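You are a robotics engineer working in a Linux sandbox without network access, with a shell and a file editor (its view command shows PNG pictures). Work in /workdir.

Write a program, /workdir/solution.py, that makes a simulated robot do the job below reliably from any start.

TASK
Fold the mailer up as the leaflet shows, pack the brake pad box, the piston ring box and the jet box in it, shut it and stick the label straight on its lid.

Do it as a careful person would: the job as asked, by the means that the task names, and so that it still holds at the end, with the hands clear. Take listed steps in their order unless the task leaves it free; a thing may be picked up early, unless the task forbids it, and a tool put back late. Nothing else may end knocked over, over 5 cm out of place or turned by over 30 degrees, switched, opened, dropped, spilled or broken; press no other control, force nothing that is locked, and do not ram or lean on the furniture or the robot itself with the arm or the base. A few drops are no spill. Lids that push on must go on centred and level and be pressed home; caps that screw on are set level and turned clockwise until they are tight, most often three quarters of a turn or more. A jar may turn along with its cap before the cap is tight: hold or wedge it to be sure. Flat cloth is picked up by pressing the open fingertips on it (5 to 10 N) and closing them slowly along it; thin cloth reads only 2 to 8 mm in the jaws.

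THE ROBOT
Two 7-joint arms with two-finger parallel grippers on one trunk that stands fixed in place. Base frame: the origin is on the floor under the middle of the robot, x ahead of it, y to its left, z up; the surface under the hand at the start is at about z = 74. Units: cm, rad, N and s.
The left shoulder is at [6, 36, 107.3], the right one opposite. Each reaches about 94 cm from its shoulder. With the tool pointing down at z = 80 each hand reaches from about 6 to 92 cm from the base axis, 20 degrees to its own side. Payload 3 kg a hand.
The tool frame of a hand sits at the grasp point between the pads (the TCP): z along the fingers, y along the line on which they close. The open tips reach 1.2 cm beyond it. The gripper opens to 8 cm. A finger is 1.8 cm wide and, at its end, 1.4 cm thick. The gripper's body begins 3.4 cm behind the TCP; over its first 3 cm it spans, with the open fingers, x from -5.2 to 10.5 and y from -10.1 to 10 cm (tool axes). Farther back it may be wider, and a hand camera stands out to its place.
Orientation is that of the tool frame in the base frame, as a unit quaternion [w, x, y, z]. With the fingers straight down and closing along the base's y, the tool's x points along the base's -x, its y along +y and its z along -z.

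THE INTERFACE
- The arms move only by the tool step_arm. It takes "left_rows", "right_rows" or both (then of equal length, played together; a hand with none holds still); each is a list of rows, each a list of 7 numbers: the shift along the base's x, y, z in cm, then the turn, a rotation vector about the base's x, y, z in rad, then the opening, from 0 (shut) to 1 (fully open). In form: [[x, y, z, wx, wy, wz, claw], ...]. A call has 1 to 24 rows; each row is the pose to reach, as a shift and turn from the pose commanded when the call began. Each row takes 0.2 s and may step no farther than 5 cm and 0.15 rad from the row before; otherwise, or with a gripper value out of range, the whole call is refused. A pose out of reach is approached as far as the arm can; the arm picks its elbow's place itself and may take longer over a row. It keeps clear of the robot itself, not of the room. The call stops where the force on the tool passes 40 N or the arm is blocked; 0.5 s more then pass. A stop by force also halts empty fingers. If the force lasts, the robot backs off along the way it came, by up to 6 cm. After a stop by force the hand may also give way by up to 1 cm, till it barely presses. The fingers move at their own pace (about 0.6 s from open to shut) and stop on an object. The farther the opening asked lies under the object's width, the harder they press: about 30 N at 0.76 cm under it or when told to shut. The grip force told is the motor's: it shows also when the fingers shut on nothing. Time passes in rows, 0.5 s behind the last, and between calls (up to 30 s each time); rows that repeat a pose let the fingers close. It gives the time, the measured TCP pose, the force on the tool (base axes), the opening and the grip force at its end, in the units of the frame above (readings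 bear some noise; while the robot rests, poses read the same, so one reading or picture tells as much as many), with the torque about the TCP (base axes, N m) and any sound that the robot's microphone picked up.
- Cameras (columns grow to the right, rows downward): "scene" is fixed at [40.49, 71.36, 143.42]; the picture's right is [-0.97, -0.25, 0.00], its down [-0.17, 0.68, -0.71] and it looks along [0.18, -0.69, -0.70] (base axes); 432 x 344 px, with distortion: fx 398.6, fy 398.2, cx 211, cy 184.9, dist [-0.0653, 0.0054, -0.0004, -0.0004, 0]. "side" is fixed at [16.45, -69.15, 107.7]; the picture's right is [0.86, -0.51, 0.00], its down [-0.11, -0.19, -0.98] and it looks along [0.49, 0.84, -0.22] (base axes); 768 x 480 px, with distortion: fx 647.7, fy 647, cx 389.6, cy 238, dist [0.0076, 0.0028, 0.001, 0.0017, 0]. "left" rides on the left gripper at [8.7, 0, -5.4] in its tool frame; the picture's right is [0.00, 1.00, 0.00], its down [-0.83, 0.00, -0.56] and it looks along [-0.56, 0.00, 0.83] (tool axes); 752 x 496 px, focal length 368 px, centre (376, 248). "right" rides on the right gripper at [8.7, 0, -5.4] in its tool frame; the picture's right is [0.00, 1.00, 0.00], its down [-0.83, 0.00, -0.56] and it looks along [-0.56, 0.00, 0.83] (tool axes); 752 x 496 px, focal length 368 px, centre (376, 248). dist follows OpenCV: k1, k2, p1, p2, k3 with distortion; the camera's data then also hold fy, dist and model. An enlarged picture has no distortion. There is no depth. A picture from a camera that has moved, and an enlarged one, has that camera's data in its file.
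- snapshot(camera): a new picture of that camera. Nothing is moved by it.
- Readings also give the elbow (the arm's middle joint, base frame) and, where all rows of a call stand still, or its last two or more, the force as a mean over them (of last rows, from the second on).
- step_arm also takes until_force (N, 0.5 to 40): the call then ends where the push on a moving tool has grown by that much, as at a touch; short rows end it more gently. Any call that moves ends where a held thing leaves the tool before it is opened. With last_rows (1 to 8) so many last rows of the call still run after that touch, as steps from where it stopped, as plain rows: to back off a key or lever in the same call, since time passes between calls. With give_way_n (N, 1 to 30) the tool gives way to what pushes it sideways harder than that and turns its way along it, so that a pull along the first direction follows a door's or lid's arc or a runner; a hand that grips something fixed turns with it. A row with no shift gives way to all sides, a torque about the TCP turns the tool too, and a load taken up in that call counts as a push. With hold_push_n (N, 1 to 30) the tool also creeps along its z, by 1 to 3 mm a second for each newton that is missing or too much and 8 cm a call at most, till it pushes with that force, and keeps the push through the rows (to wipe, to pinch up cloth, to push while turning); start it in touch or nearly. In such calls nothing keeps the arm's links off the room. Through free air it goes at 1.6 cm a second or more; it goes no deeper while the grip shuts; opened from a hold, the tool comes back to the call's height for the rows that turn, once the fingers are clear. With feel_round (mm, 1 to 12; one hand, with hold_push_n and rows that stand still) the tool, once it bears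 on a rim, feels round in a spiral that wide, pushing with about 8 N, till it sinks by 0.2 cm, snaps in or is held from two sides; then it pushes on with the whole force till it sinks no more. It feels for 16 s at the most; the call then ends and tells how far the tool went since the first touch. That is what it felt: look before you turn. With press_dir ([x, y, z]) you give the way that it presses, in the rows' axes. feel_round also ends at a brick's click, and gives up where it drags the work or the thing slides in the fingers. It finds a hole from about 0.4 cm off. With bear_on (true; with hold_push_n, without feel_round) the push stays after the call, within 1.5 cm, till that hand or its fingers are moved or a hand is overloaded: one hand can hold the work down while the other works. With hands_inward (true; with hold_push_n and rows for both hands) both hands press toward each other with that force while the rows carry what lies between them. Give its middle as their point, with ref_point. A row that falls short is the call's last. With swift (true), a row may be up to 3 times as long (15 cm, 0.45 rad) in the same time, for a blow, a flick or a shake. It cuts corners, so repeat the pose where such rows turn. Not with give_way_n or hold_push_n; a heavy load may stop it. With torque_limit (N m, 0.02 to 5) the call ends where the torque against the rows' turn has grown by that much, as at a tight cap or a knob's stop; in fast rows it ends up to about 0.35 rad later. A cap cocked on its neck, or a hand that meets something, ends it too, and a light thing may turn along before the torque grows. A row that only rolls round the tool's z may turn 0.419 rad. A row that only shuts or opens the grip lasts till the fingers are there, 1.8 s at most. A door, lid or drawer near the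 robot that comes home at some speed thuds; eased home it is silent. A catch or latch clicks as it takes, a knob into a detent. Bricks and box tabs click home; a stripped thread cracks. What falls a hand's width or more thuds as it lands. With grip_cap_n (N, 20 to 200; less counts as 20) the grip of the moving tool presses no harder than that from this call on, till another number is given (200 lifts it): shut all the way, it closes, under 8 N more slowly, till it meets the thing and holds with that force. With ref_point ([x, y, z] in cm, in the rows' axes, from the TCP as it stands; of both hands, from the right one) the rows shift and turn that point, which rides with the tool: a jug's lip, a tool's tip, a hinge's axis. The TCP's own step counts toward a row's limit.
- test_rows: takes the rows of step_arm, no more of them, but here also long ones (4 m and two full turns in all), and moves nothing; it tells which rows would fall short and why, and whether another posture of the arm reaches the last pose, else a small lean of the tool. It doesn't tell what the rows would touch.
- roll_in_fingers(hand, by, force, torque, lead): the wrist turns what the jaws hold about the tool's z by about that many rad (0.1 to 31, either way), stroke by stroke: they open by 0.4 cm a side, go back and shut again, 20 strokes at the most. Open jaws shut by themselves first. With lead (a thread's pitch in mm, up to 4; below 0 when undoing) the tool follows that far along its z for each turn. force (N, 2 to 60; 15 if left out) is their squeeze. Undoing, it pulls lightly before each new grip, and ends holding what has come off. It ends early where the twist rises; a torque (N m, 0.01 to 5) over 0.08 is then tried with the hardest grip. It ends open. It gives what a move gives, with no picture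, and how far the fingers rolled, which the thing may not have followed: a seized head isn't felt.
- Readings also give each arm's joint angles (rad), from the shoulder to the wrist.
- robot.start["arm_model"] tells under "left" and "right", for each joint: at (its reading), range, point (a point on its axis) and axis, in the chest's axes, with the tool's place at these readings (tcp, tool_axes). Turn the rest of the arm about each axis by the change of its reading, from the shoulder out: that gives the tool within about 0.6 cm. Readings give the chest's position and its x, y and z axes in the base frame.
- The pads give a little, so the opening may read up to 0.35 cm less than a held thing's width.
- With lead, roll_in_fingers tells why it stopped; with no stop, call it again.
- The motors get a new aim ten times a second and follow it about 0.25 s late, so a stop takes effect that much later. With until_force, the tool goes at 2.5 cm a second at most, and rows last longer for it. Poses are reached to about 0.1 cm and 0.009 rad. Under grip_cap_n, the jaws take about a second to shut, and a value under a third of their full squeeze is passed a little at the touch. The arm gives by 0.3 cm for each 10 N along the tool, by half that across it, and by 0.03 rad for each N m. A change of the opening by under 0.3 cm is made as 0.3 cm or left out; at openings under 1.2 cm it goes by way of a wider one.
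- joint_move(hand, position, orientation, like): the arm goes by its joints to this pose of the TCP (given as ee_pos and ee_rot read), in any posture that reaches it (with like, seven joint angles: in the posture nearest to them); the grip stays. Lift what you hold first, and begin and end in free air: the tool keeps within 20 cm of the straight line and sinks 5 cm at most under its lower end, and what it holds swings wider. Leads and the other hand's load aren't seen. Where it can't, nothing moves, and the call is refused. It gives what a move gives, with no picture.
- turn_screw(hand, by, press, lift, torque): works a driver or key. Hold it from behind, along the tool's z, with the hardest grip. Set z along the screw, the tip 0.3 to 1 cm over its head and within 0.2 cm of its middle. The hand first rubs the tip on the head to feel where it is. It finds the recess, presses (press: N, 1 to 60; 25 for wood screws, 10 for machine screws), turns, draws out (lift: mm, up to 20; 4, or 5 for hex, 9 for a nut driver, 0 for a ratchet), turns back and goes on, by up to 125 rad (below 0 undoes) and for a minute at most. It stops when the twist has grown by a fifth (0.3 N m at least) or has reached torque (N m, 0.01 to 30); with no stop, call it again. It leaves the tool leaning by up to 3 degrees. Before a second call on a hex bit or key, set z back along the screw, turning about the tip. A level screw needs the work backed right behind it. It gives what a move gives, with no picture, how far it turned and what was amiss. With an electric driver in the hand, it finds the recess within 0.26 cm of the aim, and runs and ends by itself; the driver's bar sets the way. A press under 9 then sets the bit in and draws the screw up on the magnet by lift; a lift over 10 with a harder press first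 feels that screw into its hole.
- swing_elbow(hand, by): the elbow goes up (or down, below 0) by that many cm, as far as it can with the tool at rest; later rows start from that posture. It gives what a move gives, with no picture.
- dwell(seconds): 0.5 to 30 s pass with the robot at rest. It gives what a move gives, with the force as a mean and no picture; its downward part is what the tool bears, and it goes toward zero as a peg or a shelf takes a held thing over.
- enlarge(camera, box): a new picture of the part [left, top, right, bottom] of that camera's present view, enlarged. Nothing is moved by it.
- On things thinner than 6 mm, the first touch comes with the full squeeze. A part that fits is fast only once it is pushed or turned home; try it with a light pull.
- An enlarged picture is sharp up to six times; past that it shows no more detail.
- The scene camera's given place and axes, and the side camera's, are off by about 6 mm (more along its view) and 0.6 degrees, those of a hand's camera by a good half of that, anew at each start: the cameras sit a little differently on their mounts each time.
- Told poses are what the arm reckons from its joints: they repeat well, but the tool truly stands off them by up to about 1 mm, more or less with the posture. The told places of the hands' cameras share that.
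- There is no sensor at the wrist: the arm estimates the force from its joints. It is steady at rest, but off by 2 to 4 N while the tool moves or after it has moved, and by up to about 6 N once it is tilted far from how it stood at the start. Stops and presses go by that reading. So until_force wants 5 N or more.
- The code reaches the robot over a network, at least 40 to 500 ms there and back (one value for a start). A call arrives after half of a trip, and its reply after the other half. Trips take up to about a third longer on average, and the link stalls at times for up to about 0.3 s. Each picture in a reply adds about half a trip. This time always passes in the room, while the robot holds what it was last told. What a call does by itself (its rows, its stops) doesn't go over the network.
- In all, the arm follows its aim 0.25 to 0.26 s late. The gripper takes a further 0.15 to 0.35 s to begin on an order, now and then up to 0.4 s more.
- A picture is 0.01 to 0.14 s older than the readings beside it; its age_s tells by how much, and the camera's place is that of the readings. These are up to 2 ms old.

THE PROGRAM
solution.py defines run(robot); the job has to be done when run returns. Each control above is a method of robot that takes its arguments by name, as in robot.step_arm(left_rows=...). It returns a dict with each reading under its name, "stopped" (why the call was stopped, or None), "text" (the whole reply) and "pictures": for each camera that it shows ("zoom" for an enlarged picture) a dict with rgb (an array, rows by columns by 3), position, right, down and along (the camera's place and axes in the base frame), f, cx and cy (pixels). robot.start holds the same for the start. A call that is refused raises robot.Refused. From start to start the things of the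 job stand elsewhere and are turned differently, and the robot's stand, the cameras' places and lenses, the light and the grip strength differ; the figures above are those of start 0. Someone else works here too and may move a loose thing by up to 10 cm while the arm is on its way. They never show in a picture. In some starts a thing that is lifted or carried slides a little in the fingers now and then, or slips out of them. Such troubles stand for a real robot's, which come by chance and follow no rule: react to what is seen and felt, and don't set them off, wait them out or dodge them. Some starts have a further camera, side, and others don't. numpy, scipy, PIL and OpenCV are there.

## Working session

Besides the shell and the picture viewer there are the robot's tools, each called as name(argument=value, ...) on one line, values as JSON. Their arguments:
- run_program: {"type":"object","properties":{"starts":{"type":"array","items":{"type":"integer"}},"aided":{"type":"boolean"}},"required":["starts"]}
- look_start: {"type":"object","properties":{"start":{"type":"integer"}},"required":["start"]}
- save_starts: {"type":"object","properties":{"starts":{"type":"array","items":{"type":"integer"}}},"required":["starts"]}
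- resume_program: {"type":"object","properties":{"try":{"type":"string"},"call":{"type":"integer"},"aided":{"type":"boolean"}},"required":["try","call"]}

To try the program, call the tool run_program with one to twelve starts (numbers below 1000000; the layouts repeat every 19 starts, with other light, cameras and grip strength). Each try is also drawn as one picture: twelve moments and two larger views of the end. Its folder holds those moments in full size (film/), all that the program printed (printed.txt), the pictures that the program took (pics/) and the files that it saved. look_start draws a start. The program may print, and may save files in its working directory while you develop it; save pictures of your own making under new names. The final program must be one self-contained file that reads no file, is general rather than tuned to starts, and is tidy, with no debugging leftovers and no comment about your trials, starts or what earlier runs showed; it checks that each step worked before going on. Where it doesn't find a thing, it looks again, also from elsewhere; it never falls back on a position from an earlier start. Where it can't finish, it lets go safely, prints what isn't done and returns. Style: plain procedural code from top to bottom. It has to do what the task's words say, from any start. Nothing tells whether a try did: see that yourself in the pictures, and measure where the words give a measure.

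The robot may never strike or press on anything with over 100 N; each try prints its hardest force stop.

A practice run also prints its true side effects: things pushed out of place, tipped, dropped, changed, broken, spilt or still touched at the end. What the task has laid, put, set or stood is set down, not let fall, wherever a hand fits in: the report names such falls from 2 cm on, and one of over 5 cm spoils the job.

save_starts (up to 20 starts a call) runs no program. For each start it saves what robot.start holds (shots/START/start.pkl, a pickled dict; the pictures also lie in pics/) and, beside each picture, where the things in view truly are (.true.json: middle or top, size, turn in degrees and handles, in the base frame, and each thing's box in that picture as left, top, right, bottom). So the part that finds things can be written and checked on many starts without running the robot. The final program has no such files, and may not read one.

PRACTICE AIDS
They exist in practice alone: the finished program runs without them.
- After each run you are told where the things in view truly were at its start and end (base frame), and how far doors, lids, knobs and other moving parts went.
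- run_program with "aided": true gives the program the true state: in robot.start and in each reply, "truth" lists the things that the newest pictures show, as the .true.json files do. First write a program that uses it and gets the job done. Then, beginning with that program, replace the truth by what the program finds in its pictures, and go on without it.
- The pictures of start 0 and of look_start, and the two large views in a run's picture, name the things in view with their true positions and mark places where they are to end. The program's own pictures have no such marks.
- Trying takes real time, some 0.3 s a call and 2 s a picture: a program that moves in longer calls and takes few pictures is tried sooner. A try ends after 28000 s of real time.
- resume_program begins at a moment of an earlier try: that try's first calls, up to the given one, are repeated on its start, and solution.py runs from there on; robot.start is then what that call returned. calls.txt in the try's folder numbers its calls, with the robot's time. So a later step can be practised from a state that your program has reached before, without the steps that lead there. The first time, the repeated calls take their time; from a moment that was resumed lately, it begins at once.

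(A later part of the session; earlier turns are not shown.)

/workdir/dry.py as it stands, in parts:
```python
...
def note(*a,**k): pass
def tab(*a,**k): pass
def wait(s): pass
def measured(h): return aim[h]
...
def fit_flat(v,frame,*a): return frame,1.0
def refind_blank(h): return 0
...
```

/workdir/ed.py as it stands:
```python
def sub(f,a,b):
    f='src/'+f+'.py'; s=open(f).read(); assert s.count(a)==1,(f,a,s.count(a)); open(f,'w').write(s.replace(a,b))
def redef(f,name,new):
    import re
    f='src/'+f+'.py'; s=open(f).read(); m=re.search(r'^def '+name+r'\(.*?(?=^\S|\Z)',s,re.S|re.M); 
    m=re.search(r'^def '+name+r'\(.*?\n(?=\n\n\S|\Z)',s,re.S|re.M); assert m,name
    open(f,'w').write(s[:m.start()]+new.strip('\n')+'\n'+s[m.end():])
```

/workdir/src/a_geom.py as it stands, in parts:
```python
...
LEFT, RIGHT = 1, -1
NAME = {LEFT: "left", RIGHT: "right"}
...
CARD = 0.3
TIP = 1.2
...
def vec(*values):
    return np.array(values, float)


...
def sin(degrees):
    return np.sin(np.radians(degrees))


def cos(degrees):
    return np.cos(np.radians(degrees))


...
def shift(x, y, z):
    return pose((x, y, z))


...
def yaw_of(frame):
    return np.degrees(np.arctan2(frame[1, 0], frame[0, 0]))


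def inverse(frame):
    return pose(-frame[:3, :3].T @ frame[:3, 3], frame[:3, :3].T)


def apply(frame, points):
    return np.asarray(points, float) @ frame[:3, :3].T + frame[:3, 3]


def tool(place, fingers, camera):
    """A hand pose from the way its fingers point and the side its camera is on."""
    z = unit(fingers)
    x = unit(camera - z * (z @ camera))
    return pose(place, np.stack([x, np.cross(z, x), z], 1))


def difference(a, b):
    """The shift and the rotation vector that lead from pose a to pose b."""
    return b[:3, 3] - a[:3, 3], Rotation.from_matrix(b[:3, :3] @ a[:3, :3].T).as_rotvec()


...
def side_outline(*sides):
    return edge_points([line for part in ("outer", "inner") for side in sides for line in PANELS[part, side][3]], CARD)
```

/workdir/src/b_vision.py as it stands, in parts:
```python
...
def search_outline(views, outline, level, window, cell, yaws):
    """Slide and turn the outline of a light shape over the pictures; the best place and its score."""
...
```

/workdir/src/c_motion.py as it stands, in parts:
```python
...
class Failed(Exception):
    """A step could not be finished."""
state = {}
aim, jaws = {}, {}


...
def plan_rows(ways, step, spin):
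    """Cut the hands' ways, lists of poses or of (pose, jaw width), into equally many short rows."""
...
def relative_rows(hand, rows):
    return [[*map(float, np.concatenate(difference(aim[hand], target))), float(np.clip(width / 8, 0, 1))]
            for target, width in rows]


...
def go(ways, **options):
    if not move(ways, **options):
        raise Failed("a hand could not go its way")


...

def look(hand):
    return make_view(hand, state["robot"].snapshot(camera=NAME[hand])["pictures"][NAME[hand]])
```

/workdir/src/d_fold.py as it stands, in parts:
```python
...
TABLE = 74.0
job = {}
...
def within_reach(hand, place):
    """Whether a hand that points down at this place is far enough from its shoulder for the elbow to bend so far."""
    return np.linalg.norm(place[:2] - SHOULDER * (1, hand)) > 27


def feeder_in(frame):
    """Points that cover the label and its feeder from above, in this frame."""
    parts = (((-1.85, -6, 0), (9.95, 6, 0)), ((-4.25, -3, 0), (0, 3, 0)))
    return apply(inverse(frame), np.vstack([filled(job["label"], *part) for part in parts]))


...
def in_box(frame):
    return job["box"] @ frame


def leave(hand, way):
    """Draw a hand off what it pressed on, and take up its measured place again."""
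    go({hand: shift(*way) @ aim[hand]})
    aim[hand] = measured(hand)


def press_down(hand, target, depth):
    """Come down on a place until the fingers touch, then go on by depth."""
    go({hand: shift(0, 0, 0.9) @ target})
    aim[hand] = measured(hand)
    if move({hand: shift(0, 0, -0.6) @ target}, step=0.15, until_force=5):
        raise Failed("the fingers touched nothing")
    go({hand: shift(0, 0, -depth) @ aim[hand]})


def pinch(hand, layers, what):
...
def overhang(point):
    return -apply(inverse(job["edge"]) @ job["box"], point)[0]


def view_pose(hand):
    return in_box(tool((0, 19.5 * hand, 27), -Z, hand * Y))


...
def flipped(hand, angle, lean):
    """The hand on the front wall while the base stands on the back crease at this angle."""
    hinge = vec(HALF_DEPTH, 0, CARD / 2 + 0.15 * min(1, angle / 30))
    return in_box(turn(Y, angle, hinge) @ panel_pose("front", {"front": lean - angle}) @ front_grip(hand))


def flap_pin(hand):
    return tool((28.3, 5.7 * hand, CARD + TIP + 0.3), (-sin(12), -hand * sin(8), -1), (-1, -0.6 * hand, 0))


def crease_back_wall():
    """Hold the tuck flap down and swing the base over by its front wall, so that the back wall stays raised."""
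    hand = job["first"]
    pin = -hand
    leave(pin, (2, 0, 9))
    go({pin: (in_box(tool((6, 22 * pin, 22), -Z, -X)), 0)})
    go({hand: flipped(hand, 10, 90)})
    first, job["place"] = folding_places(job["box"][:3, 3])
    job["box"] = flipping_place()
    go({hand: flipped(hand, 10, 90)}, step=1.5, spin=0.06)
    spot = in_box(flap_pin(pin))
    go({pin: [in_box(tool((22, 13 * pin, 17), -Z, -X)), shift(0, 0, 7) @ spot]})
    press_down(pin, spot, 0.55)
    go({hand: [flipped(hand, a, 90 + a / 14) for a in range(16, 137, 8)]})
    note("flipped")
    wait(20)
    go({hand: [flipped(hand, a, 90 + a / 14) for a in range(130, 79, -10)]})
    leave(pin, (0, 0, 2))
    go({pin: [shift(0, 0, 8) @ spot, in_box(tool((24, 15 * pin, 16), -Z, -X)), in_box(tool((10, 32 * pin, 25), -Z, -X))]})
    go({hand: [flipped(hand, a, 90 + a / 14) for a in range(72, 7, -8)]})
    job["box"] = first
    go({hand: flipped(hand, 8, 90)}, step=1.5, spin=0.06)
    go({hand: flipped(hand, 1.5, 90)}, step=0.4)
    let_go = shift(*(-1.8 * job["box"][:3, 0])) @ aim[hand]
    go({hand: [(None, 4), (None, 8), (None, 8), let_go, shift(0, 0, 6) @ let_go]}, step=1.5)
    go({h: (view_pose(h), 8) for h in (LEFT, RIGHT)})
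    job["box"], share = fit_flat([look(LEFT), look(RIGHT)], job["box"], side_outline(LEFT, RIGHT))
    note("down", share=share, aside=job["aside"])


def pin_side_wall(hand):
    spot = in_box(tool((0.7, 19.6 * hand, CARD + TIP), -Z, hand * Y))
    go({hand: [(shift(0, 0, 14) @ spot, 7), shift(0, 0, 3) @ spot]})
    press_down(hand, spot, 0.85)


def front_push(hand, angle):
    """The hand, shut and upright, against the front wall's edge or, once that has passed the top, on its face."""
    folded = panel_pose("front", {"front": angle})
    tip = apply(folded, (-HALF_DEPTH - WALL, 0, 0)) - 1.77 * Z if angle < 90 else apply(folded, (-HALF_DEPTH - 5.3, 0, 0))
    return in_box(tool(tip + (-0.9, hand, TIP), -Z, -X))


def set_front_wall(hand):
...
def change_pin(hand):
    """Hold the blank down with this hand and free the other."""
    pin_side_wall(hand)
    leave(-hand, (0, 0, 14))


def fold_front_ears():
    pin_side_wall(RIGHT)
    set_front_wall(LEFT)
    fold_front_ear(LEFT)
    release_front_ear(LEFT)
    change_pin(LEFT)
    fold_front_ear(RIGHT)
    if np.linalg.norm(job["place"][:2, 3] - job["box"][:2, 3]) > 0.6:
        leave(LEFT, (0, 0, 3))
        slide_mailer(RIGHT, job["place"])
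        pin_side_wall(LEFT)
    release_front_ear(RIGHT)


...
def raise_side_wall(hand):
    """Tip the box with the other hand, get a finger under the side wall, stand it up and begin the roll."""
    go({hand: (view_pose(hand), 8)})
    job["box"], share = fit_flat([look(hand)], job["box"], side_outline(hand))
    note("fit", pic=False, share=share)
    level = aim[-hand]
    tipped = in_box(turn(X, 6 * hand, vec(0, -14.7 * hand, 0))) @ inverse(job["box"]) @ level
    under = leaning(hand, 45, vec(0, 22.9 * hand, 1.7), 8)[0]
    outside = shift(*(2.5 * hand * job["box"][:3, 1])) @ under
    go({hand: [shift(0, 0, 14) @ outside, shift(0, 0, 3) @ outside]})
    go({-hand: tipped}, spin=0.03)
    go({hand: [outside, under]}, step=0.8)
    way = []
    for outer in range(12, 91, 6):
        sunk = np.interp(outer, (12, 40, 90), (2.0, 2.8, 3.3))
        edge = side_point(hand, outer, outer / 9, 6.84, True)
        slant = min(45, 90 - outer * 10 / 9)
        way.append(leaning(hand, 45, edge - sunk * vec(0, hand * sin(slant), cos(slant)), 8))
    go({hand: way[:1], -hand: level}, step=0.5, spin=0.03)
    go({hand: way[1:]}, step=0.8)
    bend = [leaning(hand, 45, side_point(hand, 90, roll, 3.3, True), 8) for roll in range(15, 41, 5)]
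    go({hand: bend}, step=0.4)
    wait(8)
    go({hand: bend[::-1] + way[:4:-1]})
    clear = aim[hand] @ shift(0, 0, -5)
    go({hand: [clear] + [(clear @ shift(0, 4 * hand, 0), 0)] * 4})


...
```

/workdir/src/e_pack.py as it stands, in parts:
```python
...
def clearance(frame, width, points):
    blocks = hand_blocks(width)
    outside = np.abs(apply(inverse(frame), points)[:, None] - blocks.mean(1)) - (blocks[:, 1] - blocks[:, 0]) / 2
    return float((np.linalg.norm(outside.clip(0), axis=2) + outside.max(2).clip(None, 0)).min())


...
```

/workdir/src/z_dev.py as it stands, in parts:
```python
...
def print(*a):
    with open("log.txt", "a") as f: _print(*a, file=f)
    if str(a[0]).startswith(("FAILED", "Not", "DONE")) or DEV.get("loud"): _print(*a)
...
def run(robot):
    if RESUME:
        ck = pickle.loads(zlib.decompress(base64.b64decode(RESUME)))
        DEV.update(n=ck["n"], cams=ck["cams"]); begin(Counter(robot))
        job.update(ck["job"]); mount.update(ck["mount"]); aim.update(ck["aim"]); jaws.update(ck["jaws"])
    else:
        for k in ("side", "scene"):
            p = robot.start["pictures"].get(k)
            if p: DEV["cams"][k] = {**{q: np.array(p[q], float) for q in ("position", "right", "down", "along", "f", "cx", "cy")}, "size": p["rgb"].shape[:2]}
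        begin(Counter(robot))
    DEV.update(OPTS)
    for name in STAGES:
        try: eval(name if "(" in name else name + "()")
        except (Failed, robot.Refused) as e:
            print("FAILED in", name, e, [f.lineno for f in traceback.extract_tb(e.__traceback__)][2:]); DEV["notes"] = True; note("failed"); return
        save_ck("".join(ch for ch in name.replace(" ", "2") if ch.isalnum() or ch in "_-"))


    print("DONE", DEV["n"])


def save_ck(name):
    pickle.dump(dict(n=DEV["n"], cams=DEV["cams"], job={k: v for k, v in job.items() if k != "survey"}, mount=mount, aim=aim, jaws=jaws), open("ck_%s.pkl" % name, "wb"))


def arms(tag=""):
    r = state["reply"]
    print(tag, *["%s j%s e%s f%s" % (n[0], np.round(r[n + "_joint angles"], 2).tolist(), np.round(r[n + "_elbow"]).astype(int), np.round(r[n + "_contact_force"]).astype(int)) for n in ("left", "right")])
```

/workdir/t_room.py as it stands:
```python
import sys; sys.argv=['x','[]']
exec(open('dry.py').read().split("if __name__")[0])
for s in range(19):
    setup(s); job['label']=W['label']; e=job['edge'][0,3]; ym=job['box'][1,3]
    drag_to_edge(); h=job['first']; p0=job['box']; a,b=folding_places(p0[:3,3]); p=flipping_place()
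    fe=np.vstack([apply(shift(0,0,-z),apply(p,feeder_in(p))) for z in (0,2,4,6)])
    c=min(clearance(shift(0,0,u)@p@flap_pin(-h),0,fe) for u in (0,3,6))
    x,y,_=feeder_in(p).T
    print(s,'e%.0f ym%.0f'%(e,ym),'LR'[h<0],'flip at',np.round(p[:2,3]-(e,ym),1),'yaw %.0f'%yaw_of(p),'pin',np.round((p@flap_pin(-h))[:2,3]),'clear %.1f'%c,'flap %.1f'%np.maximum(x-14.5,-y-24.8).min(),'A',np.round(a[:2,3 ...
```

```bash
cd /workdir && python3 - <<'E'
from ed import *
redef('d_fold','drag_to_edge','''
def drag_spot(hand, lean):
    """The hand on the side wall; leaning back, it leaves the front wall to the other."""
    nearer = max(0, hand * yaw_of(inverse(job["edge"]) @ job["box"]))
    return in_box(tool((-2.5 + 0.12 * lean + 0.2 * nearer, 12.0 * hand, CARD + 1.3), (-sin(lean), 0, -cos(lean)), -X))


def drag_blank(pin, lean):
    """Press on the blank and pull it forward until its front wall stands out over the table's edge."""
    for _ in range(3):
        go({pin: shift(0, 0, 3) @ drag_spot(pin, lean), -pin: view_pose(-pin)})
        if refind_blank(-pin) < 0.8:
            break
    press_down(pin, drag_spot(pin, lean), 0.55)
    for _ in range(8):
        refind_blank(-pin)
        missing = 2.3 - overhang((-13.2, -7.5 * pin, 0))
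        if missing < 0.3:
            return
        way = -min(missing, 4) * job["edge"][:3, 0]
        go({pin: shift(*(1.15 * way)) @ aim[pin]}, step=0.6)
        job["box"] = shift(*(0.9 * way)) @ job["box"]
    raise Failed("the blank did not slide to the table's edge")


def drag_to_edge():
    """Bring the blank to the table's edge; one hand stays on it, and the one at its nearer corner will lift it."""
    first = LEFT if yaw_of(inverse(job["edge"]) @ job["box"]) > 0 else RIGHT
    if not within_reach(first, vec(job["edge"][0, 3] - 2, job["box"][1, 3] + 7.2 * first)):
        first = -first
    job["first"], pin = first, -first
    go({pin: shift(0, 0, 22) @ drag_spot(pin, 0), first: view_pose(first)})
    drag_blank(pin, 0)
    leave(pin, (0, 0, 3))
    drag_blank(pin, 28)
''')
sub('d_fold','(-sin(12), -hand * sin(8), -1)','(-sin(12), 0, -cos(12))')
sub('d_fold','''    go({hand: flipped(hand, 1.5, 90)}, step=0.4)
''','''    go({hand: flipped(hand, 1, 90)}, step=0.4)
    pin_side_wall(pin)
''')
sub('d_fold','''    go({h: (view_pose(h), 8) for h in (LEFT, RIGHT)})
    job["box"], share = fit_flat([look(LEFT), look(RIGHT)], job["box"], side_outline(LEFT, RIGHT))
    note("down", share=share, aside=job["aside"])
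''','''    refind_side(hand)
    if pin == LEFT:
        change_pin(RIGHT)
''')
sub('d_fold','''def drag_spot(''','''def refind_side(hand):
    """Take up the blank's true place from the outline of the side wall that still lies flat under this hand."""
    go({hand: (view_pose(hand), 8)})
    view, outline = look(hand), side_outline(hand)
    frame, share = fit_flat([view], job["box"], outline)
    if share < 0.6:
        window = [(middle - 42, middle + 42) for middle in job["box"][:2, 3]]
        frame, _ = search_outline([view], outline, TABLE, window, 0.3, yaw_of(job["box"]) + np.arange(-20, 21, 2))
        frame, share = fit_flat([view], frame, outline)
    if share < 0.6:
        raise Failed("the blank was lost from sight")
    job["box"] = frame
    note("side", pic=False, share=share)


def drag_spot(''')
sub('d_fold','''    go({hand: (view_pose(hand), 8)})
    job["box"], share = fit_flat([look(hand)], job["box"], side_outline(hand))
    note("fit", pic=False, share=share)
''','''    refind_side(hand)
''')
sub('d_fold','''    pin_side_wall(RIGHT)
    set_front_wall(LEFT)''','''    set_front_wall(LEFT)''')
sub('d_fold','tip + (-0.9, hand, TIP)','tip + (-0.9, 5.5 * hand, TIP)')
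sub('d_fold','''    go({hand: [(shift(0, 0, 14) @ spot, 7), shift(0, 0, 3) @ spot]})
    press_down(hand, spot, 0.85)
''','''    go({hand: (shift(0, 0, 14) @ spot, 7)})
    raise_elbow(hand)
    go({hand: shift(0, 0, 3) @ spot})
    press_down(hand, spot, 0.85)
''')
# pins are taken up again after a stop
sub('d_fold','''    go({hand: shift(*way) @ aim[hand]})
    aim[hand] = measured(hand)
''','''    pins.pop(hand, None)
    go({hand: shift(*way) @ aim[hand]})
    aim[hand] = measured(hand)
''')
sub('d_fold','''    go({hand: shift(0, 0, -depth) @ aim[hand]})
''','''    go({hand: shift(0, 0, -depth) @ aim[hand]})
    pins[hand] = depth
''')
sub('c_motion','aim, jaws = {}, {}\n','aim, jaws, pins = {}, {}, {}\n')
redef('c_motion','move','''
def send(rows, **options):
    state["reply"] = state["robot"].step_arm(
        **{NAME[hand] + "_rows": relative_rows(hand, rows[hand]) for hand in rows}, **options)
    state["sounds"] += state["reply"]["text"]
    return state["reply"]["stopped"] or ""


def press_again(hand):
    """Any stop relaxes a hand that was holding the work down, so it has to take that up again."""
    wanted, aim[hand] = aim[hand], measured(hand)
    if not send(plan_rows({hand: wanted}, 0.3, 0.05)):
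        aim[hand] = wanted


def move(ways, step=4.0, spin=0.13, slack=1.2, carrying=False, **options):
    """Move one hand or both along their ways. False where something stopped them or they fell short."""
    rows = plan_rows(ways, step, spin)
    done, jolts = 0, 0
    while done < len(next(iter(rows.values()))):
        part = {hand: rows[hand][done:done + min(24, int(2.6 / spin))] for hand in rows}
        stopped = send(part, **options)
        row = re.search(r"row (\\d+)", stopped)
        count = min(int(row.group(1)) if row else 24, len(next(iter(part.values()))))
        short = False
        for hand in part:
            aim[hand], jaws[hand] = part[hand][count - 1]
            off, askew = np.linalg.norm(difference(aim[hand], measured(hand)), axis=1)
            if stopped or off > slack or askew > slack / 10:
                aim[hand], short = measured(hand), True
        resting = [hand for hand in pins if stopped and hand not in part]
        for hand in resting:
            press_again(hand)
        jolts += any(NAME[hand] + " hand" in stopped for hand in resting)
        harmless = "held thing" in stopped and not carrying or any(NAME[hand] + " hand" in stopped for hand in resting)
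        if short and (not harmless or jolts > 2):
            return False
        done += count
        if short:
            bridges = plan_rows({hand: part[hand][count - 1] for hand in part}, step, spin)
            rows = {hand: rows[hand][:done] + bridges[hand] + rows[hand][done:] for hand in rows}
    return True
''')
sub('c_motion','''def look(hand):''','''def raise_elbow(hand):
    """Bring an elbow that has swung inward back up, out of the other arm's way."""
    arms("before")
    if hand * state["reply"][NAME[hand] + "_elbow"][1] < 26:
        state["reply"] = state["robot"].swing_elbow(hand=NAME[hand], by=20)
        aim[hand] = measured(hand)
        arms("after " + state["reply"]["text"].split("\\n")[0][:80])


def look(hand):''')
sub('z_dev','jaws.update(ck["jaws"])','jaws.update(ck["jaws"]); pins.update(ck.get("pins", {}))')
sub('z_dev','aim=aim, jaws=jaws)','aim=aim, jaws=jaws, pins=pins)')
s=open('dry.py').read().replace("def tab(*a,**k): pass","def tab(*a,**k): pass\ndef raise_elbow(h): pass"); open('dry.py','w').write(s)
s=open('t_room.py').read()
s=s.replace("drag_to_edge(); h=job['first']","b0=job['box']; fe0=np.vstack([apply(shift(0,0,-z),feeder_in(np.eye(4))) for z in (0,2,4,6)]); c0=clearance(drag_spot(RIGHT,0),8,fe0); drag_to_edge(); c1=clearance(drag_spot(RIGHT,28),8,fe0); h=job['first']")
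s=s[:s.index("    print(s")]+"    print(s,'LR'[h<0],'drag %.1f %.1f'%(c0,c1),'pin %.1f'%c,end=' | ')\n"
open('t_room.py','w').write(s)
E
python3 t_room.py
```

```text
0 L drag 15.6 10.1 pin 6.4 | 1 R drag 15.1 7.0 pin 10.5 | 2 R drag 18.1 10.0 pin 13.9 | 3 L drag 3.4 2.2 pin 9.0 | 4 R drag 13.2 8.8 pin 14.5 | 5 R drag 22.7 13.6 pin 11.8 | 6 R drag 8.0 4.9 pin 10.8 | 7 R drag 18.7 10.1 pin 13.7 | 8 R drag 20.7 12.6 pin 15.3 | 9 R drag 16.3 9.2 pin 20.6 | 10 L drag 7.6 1.4 pin 6.8 | 11 R drag 9.4 5.1 pin 11.2 | 12 L drag 3.6 2.6 pin 1.7 | 13 R drag 12.4 5.0 pin 7.7 | 14 L drag 16.8 12.2 pin 10.1 | 15 R drag 16.4 8.4 pin 10.9 | 16 R drag 13.6 8.7 pin 13.4 | 17 L drag 11.1 7.8 pin 5.0 | 18 R drag 13.0 5.2 pin 14.9 | 
```

```bash
cd /workdir && wc -l src/*.py && cat build.py && cat src/z_dev.py && cat src/a_geom.py
```

```text
  168 src/a_geom.py
  172 src/b_vision.py
  113 src/b_vision2.py
  124 src/c_motion.py
  516 src/d_fold.py
  173 src/e_pack.py
   95 src/f_shut.py
   73 src/g_label.py
   13 src/x_exp.py
   85 src/z_dev.py
 1532 total
import sys,glob,pickle,base64,zlib
# usage: build.py "stage1;stage2" [try ck] [opts]
ALL='survey;locate_label;drag_to_edge;take_front_wall;crease_back_wall;fold_front_ears;fold_back_ears;raise_side_wall(RIGHT);roll_side_wall(RIGHT);let_go_of_wall(RIGHT);hold_front_wall(RIGHT);release_back_wall(LEFT);raise_side_wall(LEFT);roll_side_wall(LEFT);let_go_of_wall(LEFT);let_go_of_front_wall(RIGHT);pack;hold_side_wall(RIGHT);fold_wing(LEFT);let_go_of_wall(RIGHT) ;fold_wing(RIGHT);release_wing(LEFT);fold_flap(LEFT);release_wing(RIGHT);lower_lid(LEFT);push_lid_down(LEFT);look_into_mailer(LEFT);go({LEFT:park(LEFT)});locate_label( );take_label;lay_label;press_label;check_label'.split(';')
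def expand(t):
    if '..' not in t: return [t]
    a,b=t.split('..'); return ALL[ALL.index(a) if a else 0:ALL.index(b)+1 if b else None]
stages=[x for t in sys.argv[1].split(';') for x in expand(t)]; res=''; opts='{}'
rest=sys.argv[2:]
if rest and rest[-1].startswith('{'): opts=rest.pop()
if rest:
    raw=open(f'runs/{rest[0]}/ck_{rest[1]}.pkl','rb').read(); res=base64.b64encode(zlib.compress(raw)).decode(); print('resume',rest[0],'call',pickle.loads(raw)['n'])
src=''.join(open(f).read() for f in sorted(glob.glob('src/[a-x]_*.py')))+open('src/z_dev.py').read()
src+=f'\nSTAGES={stages!r}\nRESUME={res!r}\nOPTS={opts}\n'
compile(src,'solution.py','exec'); open('solution.py','w').write(src)


# ---------------------------------------------------------------- dev only
import pickle, base64, zlib, traceback
np.set_printoptions(precision=1, suppress=True, linewidth=200)
_print = print
def print(*a):
    with open("log.txt", "a") as f: _print(*a, file=f)
    if str(a[0]).startswith(("FAILED", "Not", "DONE")) or DEV.get("loud"): _print(*a)
DEV = {"n": 0, "ims": [], "cams": {}}
ABBR = {"front wall": "F", "back wall": "B", "lid": "lid", "tuck flap": "flap"}
for _s in ("left", "right"):
    for _k, _v in (("front ear", "fe"), ("back ear", "be"), ("outer wall", "o"), ("wall top", "t"), ("inner wall", "i"), ("lid wing", "w")):
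        ABBR[_s + " " + _k] = _s[0].upper() + _v


class Counter:
    def __init__(self, robot): self.r = robot; self.Refused = robot.Refused; self.start = robot.start
    def __getattr__(self, name):
        def call(**kw):
            out = getattr(self.r, name)(**kw); DEV["n"] += 1
            if name in ("step_arm", "joint_move", "swing_elbow"):
                with open("joints.txt", "a") as f:
                    _print(DEV["n"], traceback.extract_stack()[-4].name, *np.round(np.concatenate([out[h + k] for h in ("left", "right") for k in ("_joint angles", "_ee_pos", "_ee_rot")]), 3).tolist(), file=f)
                lines = [l for l in out["text"].split("\n") if l and not l.startswith(("clock", "left_", "right_", "chest", "left joints", "right joints", "truth"))]
                t = " ".join(lines)
                if (out["stopped"] and "until_force" not in kw) or any(w in t for w in ("short", "sound", "heard", "click", "thud")):
                    print("  #%d" % DEV["n"], (out["stopped"] or "")[:70], t.replace(out["stopped"] or "@", "").replace("; the commanded pose is now the measured one", "")[:200])
            return out
        return call


def note(tag, pic=True, at=(0, 0, 7), r=22, **kw):
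    if not DEV.get("notes", True): return
    robot = state["robot"]; name = DEV.get("cam", "side")
    c = DEV["cams"].get(name) or DEV["cams"]["scene"]; name = name if name in DEV["cams"] else "scene"
    p = apply(job["box"], at) - c["position"]; z = p @ c["along"]
    u = vec(c["cx"] + c["f"] * (p @ c["right"]) / z, c["cy"] + c["f"] * (p @ c["down"]) / z); s = r * c["f"] / z
    H, W = c["size"]; b = [max(0, u[0] - s), max(0, u[1] - s * .68), min(W, u[0] + s), min(H, u[1] + s * .68)]
    o = robot.enlarge(camera=name, box=[int(x) for x in b]); tr = o.get("truth", []); DEV["truth"] = {t["name"]: t for t in tr}
    txt = " ".join("%s=%.0f" % (ABBR.get(t["name"][7:], t["name"]), t["now"]) for t in sorted(tr, key=lambda t: t["name"]) if abs(t.get("now", 0)) > 1.5)
    txt = " ".join(w for w in txt.split() if w not in ("Li=98", "Ri=98", "Lo=90", "Ro=90", "Lt=81", "Rt=81", "Lbe=90", "Rbe=90", "Lfe=90", "Rfe=90", "F=90"))
    m = DEV["truth"].get("mailer")
    if m: txt += " M=%s" % np.array([*apply(inverse(job["box"]), m["centre"]), wrap(m["yaw"] + 90 - yaw_of(job["box"]), 180), m["tilt"]])
    if m and DEV.get("boxes"):
        F = upright(*m["centre"][:2], 74, yaw_of(job["box"]) + wrap(m["yaw"] + 90 - yaw_of(job["box"]), 180))
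        txt += " " + " ".join("%s%s" % (k[0], np.round(apply(inverse(F), DEV["truth"][k]["centre"]), 2).tolist()) for k in CARTONS if k in DEV["truth"] and in_mailer(DEV["truth"][k]["centre"]))
    print("[%d] %s: %s | L%s %.2f R%s %.2f" % (DEV["n"], tag, txt, np.round(force(LEFT)).astype(int), opening(LEFT), np.round(force(RIGHT)).astype(int), opening(RIGHT)),
          *["%s=%s" % (k, np.round(v, 2)) for k, v in kw.items()])
    save_ck(str(DEV["n"]))
    if pic:
        im = cv2.resize(np.ascontiguousarray(o["pictures"]["zoom"]["rgb"][:, :, ::-1]), (440, 300), interpolation=cv2.INTER_AREA)
        cv2.putText(im, "%d %s" % (DEV["n"], tag), (4, 16), 0, 0.55, (0, 255, 255), 1, cv2.LINE_AA)
        DEV["ims"].append(im); k = (len(DEV["ims"]) - 1) // 9; I = DEV["ims"][k * 9:]; I = I + [I[0] * 0] * (-len(I) % 3)
        cv2.imwrite("m%d.jpg" % k, np.vstack([np.hstack(I[i:i + 3]) for i in range(0, len(I), 3)]))


def run(robot):
    if RESUME:
        ck = pickle.loads(zlib.decompress(base64.b64decode(RESUME)))
        DEV.update(n=ck["n"], cams=ck["cams"]); begin(Counter(robot))
        job.update(ck["job"]); mount.update(ck["mount"]); aim.update(ck["aim"]); jaws.update(ck["jaws"]); pins.update(ck.get("pins", {}))
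    else:
        for k in ("side", "scene"):
            p = robot.start["pictures"].get(k)
            if p: DEV["cams"][k] = {**{q: np.array(p[q], float) for q in ("position", "right", "down", "along", "f", "cx", "cy")}, "size": p["rgb"].shape[:2]}
        begin(Counter(robot))
    DEV.update(OPTS)
    for name in STAGES:
        try: eval(name if "(" in name else name + "()")
        except (Failed, robot.Refused) as e:
            print("FAILED in", name, e, [f.lineno for f in traceback.extract_tb(e.__traceback__)][2:]); DEV["notes"] = True; note("failed"); return
        save_ck("".join(ch for ch in name.replace(" ", "2") if ch.isalnum() or ch in "_-"))


    print("DONE", DEV["n"])


def save_ck(name):
    pickle.dump(dict(n=DEV["n"], cams=DEV["cams"], job={k: v for k, v in job.items() if k != "survey"}, mount=mount, aim=aim, jaws=jaws, pins=pins), open("ck_%s.pkl" % name, "wb"))


def arms(tag=""):
    r = state["reply"]
    print(tag, *["%s j%s e%s f%s" % (n[0], np.round(r[n + "_joint angles"], 2).tolist(), np.round(r[n + "_elbow"]).astype(int), np.round(r[n + "_contact_force"]).astype(int)) for n in ("left", "right")])
"""Fold a mailer from its flat blank, pack three boxes, shut it and label it."""
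import re

import cv2
import numpy as np
from scipy.optimize import least_squares
from scipy.signal import fftconvolve
from scipy.spatial.transform import Rotation

LEFT, RIGHT = 1, -1
NAME = {LEFT: "left", RIGHT: "right"}
X, Y, Z = np.eye(3)
CARD = 0.3
TIP = 1.2
FINGER = 1.4
SHOULDER = np.array((6.0, 36.0))


# ---------------------------------------------------------------- geometry

def vec(*values):
    return np.array(values, float)


def unit(v):
    return np.asarray(v, float) / np.linalg.norm(v)


def sin(degrees):
    return np.sin(np.radians(degrees))


def cos(degrees):
    return np.cos(np.radians(degrees))


def wrap(degrees, period=360):
    return (degrees + period / 2) % period - period / 2


def pose(place=(0, 0, 0), rotation=np.eye(3)):
    frame = np.eye(4)
    frame[:3, :3], frame[:3, 3] = rotation, place
    return frame


def shift(x, y, z):
    return pose((x, y, z))


def turn(axis, degrees, point=(0, 0, 0)):
    """A turn about the axis through a point."""
    rotation = cv2.Rodrigues(unit(axis) * np.radians(degrees))[0]
    return pose(point - rotation @ point, rotation)


def upright(x, y, z, yaw):
    return shift(x, y, z) @ turn(Z, yaw)


def yaw_of(frame):
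    return np.degrees(np.arctan2(frame[1, 0], frame[0, 0]))


def inverse(frame):
    return pose(-frame[:3, :3].T @ frame[:3, 3], frame[:3, :3].T)


def apply(frame, points):
    return np.asarray(points, float) @ frame[:3, :3].T + frame[:3, 3]


def tool(place, fingers, camera):
    """A hand pose from the way its fingers point and the side its camera is on."""
    z = unit(fingers)
    x = unit(camera - z * (z @ camera))
    return pose(place, np.stack([x, np.cross(z, x), z], 1))


def difference(a, b):
    """The shift and the rotation vector that lead from pose a to pose b."""
    return b[:3, 3] - a[:3, 3], Rotation.from_matrix(b[:3, :3] @ a[:3, :3].T).as_rotvec()


def attitude(frame):
    """A hand's swing from straight down and its roll from having the camera toward the robot."""
    axis = np.cross(-Z, frame[:3, 2])
    swing = axis / (np.linalg.norm(axis) + 1e-9) * np.arccos(np.clip(-frame[2, 2], -1, 1))
    camera = cv2.Rodrigues(swing)[0].T @ frame[:3, 0]
    return vec(*swing[:2], np.arctan2(camera[1], -camera[0]))


def between(a, b, share):
    """A pose on the way from one hand pose to another; the wrist never rolls through its dead zone."""
    x, y, roll = attitude(a) + share * (attitude(b) - attitude(a))
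    rotation = cv2.Rodrigues(vec(x, y, 0))[0] @ tool(Z, -Z, vec(-np.cos(roll), np.sin(roll), 0))[:3, :3]
    return pose(a[:3, 3] + share * (b[:3, 3] - a[:3, 3]), rotation)


# ---------------------------------------------------------------- the mailer
# Its frame lies on the table under the middle of the base: x runs toward the
# lid, y to the left. Each panel has a parent, a point on its crease, the way it
# leads off from that crease, and its cut edges on the flat blank.

HALF_DEPTH, HALF_WIDTH = 6.13, 9.85
WALL, WALL_TOP, INNER_WALL = 7.07, 0.69, 6.84
EAR_Y, WING_Y = 9.5, 8.67
LID_X, FLAP_X = 13.24, 25.23


def make_panels():
    panels = {"base": (None, None, None, [])}

    def add(name, parent, crease, way, *edges):
        panels[name] = (parent, vec(*crease, CARD / 2), vec(*way, 0), [np.array(e, float) for e in edges])

    add("front", "base", (-HALF_DEPTH, 0), (-1, 0), [(-13.2, 9.5), (-13.2, 1.1)], [(-13.2, -1.1), (-13.2, -9.5)])
    add("back", "base", (HALF_DEPTH, 0), (1, 0))
    add("lid", "back", (LID_X, 0), (1, 0))
    corner = [(FLAP_X, 8.2), (29.7, 8.2), (30.7, 7.93), (31.43, 7.2), (31.7, 6.2)]
    add("flap", "lid", (FLAP_X, 0), (1, 0), [(x, -y) for x, y in corner] + corner[::-1])
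    ear = [(13.05, 9.5), (12.87, 12.6), (11.5, 15.2), (6.8, 15.2)]
    wing = [(24.6, WING_Y), (22.42, 14.83), (18.5, 14.83), (16.4, 13.3), (14.8, 11.8), (13.98, 10.5), (13.58, 9.2)]
    for side in (LEFT, RIGHT):
        def line(points, end=1):
            return [(end * x, side * y) for x, y in points][::side * end]

        add(("front ear", side), "front", (0, side * EAR_Y), (0, side), line(ear, -1))
        add(("back ear", side), "back", (0, side * EAR_Y), (0, side), line(ear))
        add(("wing", side), "lid", (0, side * WING_Y), (0, side), line(wing))
        outer = [(6.28, 15.2), (6.28, 16.92)]
        add(("outer", side), "base", (0, side * HALF_WIDTH), (0, side), line(outer), line(outer, -1))
        add(("top", side), ("outer", side), (0, side * 16.92), (0, side))
        add(("inner", side), ("top", side), (0, side * 17.61), (0, side),
            line([(5.9, 17.61), (5.6, 24.45), (4.6, 24.45)]), line([(1.9, 24.45), (-1.9, 24.45)]),
            line([(5.9, 17.61), (5.6, 24.45), (4.6, 24.45)], -1))
    return panels


PANELS = make_panels()


def panel_pose(name, folds):
    """Where a panel lies when the creases stand at the given angles."""
    parent, crease, way, _ = PANELS[name]
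    if parent is None:
        return np.eye(4)
    above = panel_pose(parent, folds)
    return above @ turn(np.cross(way, Z), folds[name], crease) if folds.get(name) else above


def edge_points(lines, height, spacing=0.5):
    """Points along lines that run anticlockwise round a shape, and their directions."""
    points, ways = [], []
    for line in lines:
        for a, b in zip(line[:-1], line[1:]):
            length = np.linalg.norm(b - a)
            count = max(1, int(length / spacing))
            points += [(*(a + (b - a) * (i + 0.5) / count), height) for i in range(count)]
            ways += [(*((b - a) / length), 0)] * count
    return np.array(points), np.array(ways)


BLANK_OUTLINE = edge_points([line for panel in PANELS.values() for line in panel[3]], CARD)


def side_outline(*sides):
    return edge_points([line for part in ("outer", "inner") for side in sides for line in PANELS[part, side][3]], CARD)
```

```bash
cd /workdir && cat src/c_motion.py
```

```text
# ---------------------------------------------------------------- moving

class Failed(Exception):
    """A step could not be finished."""


state = {}
aim, jaws, pins = {}, {}, {}


def measured(hand):
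    w, x, y, z = state["reply"][NAME[hand] + "_ee_rot"]
    return pose(state["reply"][NAME[hand] + "_ee_pos"], Rotation.from_quat([x, y, z, w]).as_matrix())


def opening(hand):
    return state["reply"][NAME[hand] + "_opening"]


def force(hand):
    return np.array(state["reply"][NAME[hand] + "_contact_force"], float)


def begin(robot):
    state.update(robot=robot, reply=robot.dwell(seconds=0.5), sounds="")
    for hand in (LEFT, RIGHT):
        aim[hand], jaws[hand] = measured(hand), min(8.0, opening(hand))


def wait(seconds):
    state["reply"] = state["robot"].dwell(seconds=seconds)
    state["sounds"] += state["reply"]["text"]


def plan_rows(ways, step, spin):
    """Cut the hands' ways, lists of poses or of (pose, jaw width), into equally many short rows."""
    stops = {}
    for hand, way in ways.items():
        stops[hand] = [(aim[hand], jaws[hand])]
        for stop in way if isinstance(way, list) else [way]:
            target, width = stop if isinstance(stop, tuple) else (stop, stops[hand][-1][1])
            stops[hand].append((stops[hand][-1][0] if target is None else target, width))
    longest = max(map(len, stops.values()))
    rows = {hand: [] for hand in ways}
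    for i in range(1, longest):
        legs = {hand: (way[min(i, len(way)) - 1], way[min(i, len(way) - 1)]) for hand, way in stops.items()}
        sizes = [4 * np.linalg.norm(difference(between(a[0], b[0], k / 4), between(a[0], b[0], (k + 1) / 4)), axis=1)
                 / (step, spin) for a, b in legs.values() for k in range(4)]
        count = max(1, int(np.ceil(np.max(sizes) - 1e-6)))
        for hand, (a, b) in legs.items():
            rows[hand] += [(between(a[0], b[0], (k + 1) / count), b[1]) for k in range(count)]
    return rows


def relative_rows(hand, rows):
    return [[*map(float, np.concatenate(difference(aim[hand], target))), float(np.clip(width / 8, 0, 1))]
            for target, width in rows]


def send(rows, **options):
    state["reply"] = state["robot"].step_arm(
        **{NAME[hand] + "_rows": relative_rows(hand, rows[hand]) for hand in rows}, **options)
    state["sounds"] += state["reply"]["text"]
    return state["reply"]["stopped"] or ""


def press_again(hand):
    """Any stop relaxes a hand that was holding the work down, so it has to take that up again."""
    wanted, aim[hand] = aim[hand], measured(hand)
    if not send(plan_rows({hand: wanted}, 0.3, 0.05)):
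        aim[hand] = wanted


def move(ways, step=4.0, spin=0.13, slack=1.2, carrying=False, **options):
    """Move one hand or both along their ways. False where something stopped them or they fell short."""
    rows = plan_rows(ways, step, spin)
    done, jolts = 0, 0
    while done < len(next(iter(rows.values()))):
        part = {hand: rows[hand][done:done + min(24, int(2.6 / spin))] for hand in rows}
        stopped = send(part, **options)
        row = re.search(r"row (\d+)", stopped)
        count = min(int(row.group(1)) if row else 24, len(next(iter(part.values()))))
        short = False
        for hand in part:
            aim[hand], jaws[hand] = part[hand][count - 1]
            off, askew = np.linalg.norm(difference(aim[hand], measured(hand)), axis=1)
            if stopped or off > slack or askew > slack / 10:
                aim[hand], short = measured(hand), True
        resting = [hand for hand in pins if stopped and hand not in part]
        for hand in resting:
            press_again(hand)
        jolts += any(NAME[hand] + " hand" in stopped for hand in resting)
        harmless = "held thing" in stopped and not carrying or any(NAME[hand] + " hand" in stopped for hand in resting)
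        if short and (not harmless or jolts > 2):
            return False
        done += count
        if short:
            bridges = plan_rows({hand: part[hand][count - 1] for hand in part}, step, spin)
            rows = {hand: rows[hand][:done] + bridges[hand] + rows[hand][done:] for hand in rows}
    return True


def go(ways, **options):
    if not move(ways, **options):
        raise Failed("a hand could not go its way")


def set_jaws(hand, width, **options):
    move({hand: [(None, width)] * 2}, **options)


def raise_elbow(hand):
    """Bring an elbow that has swung inward back up, out of the other arm's way."""
    arms("before")
    if hand * state["reply"][NAME[hand] + "_elbow"][1] < 26:
        state["reply"] = state["robot"].swing_elbow(hand=NAME[hand], by=20)
        aim[hand] = measured(hand)
        arms("after " + state["reply"]["text"].split("\n")[0][:80])


def look(hand):
    return make_view(hand, state["robot"].snapshot(camera=NAME[hand])["pictures"][NAME[hand]])
```

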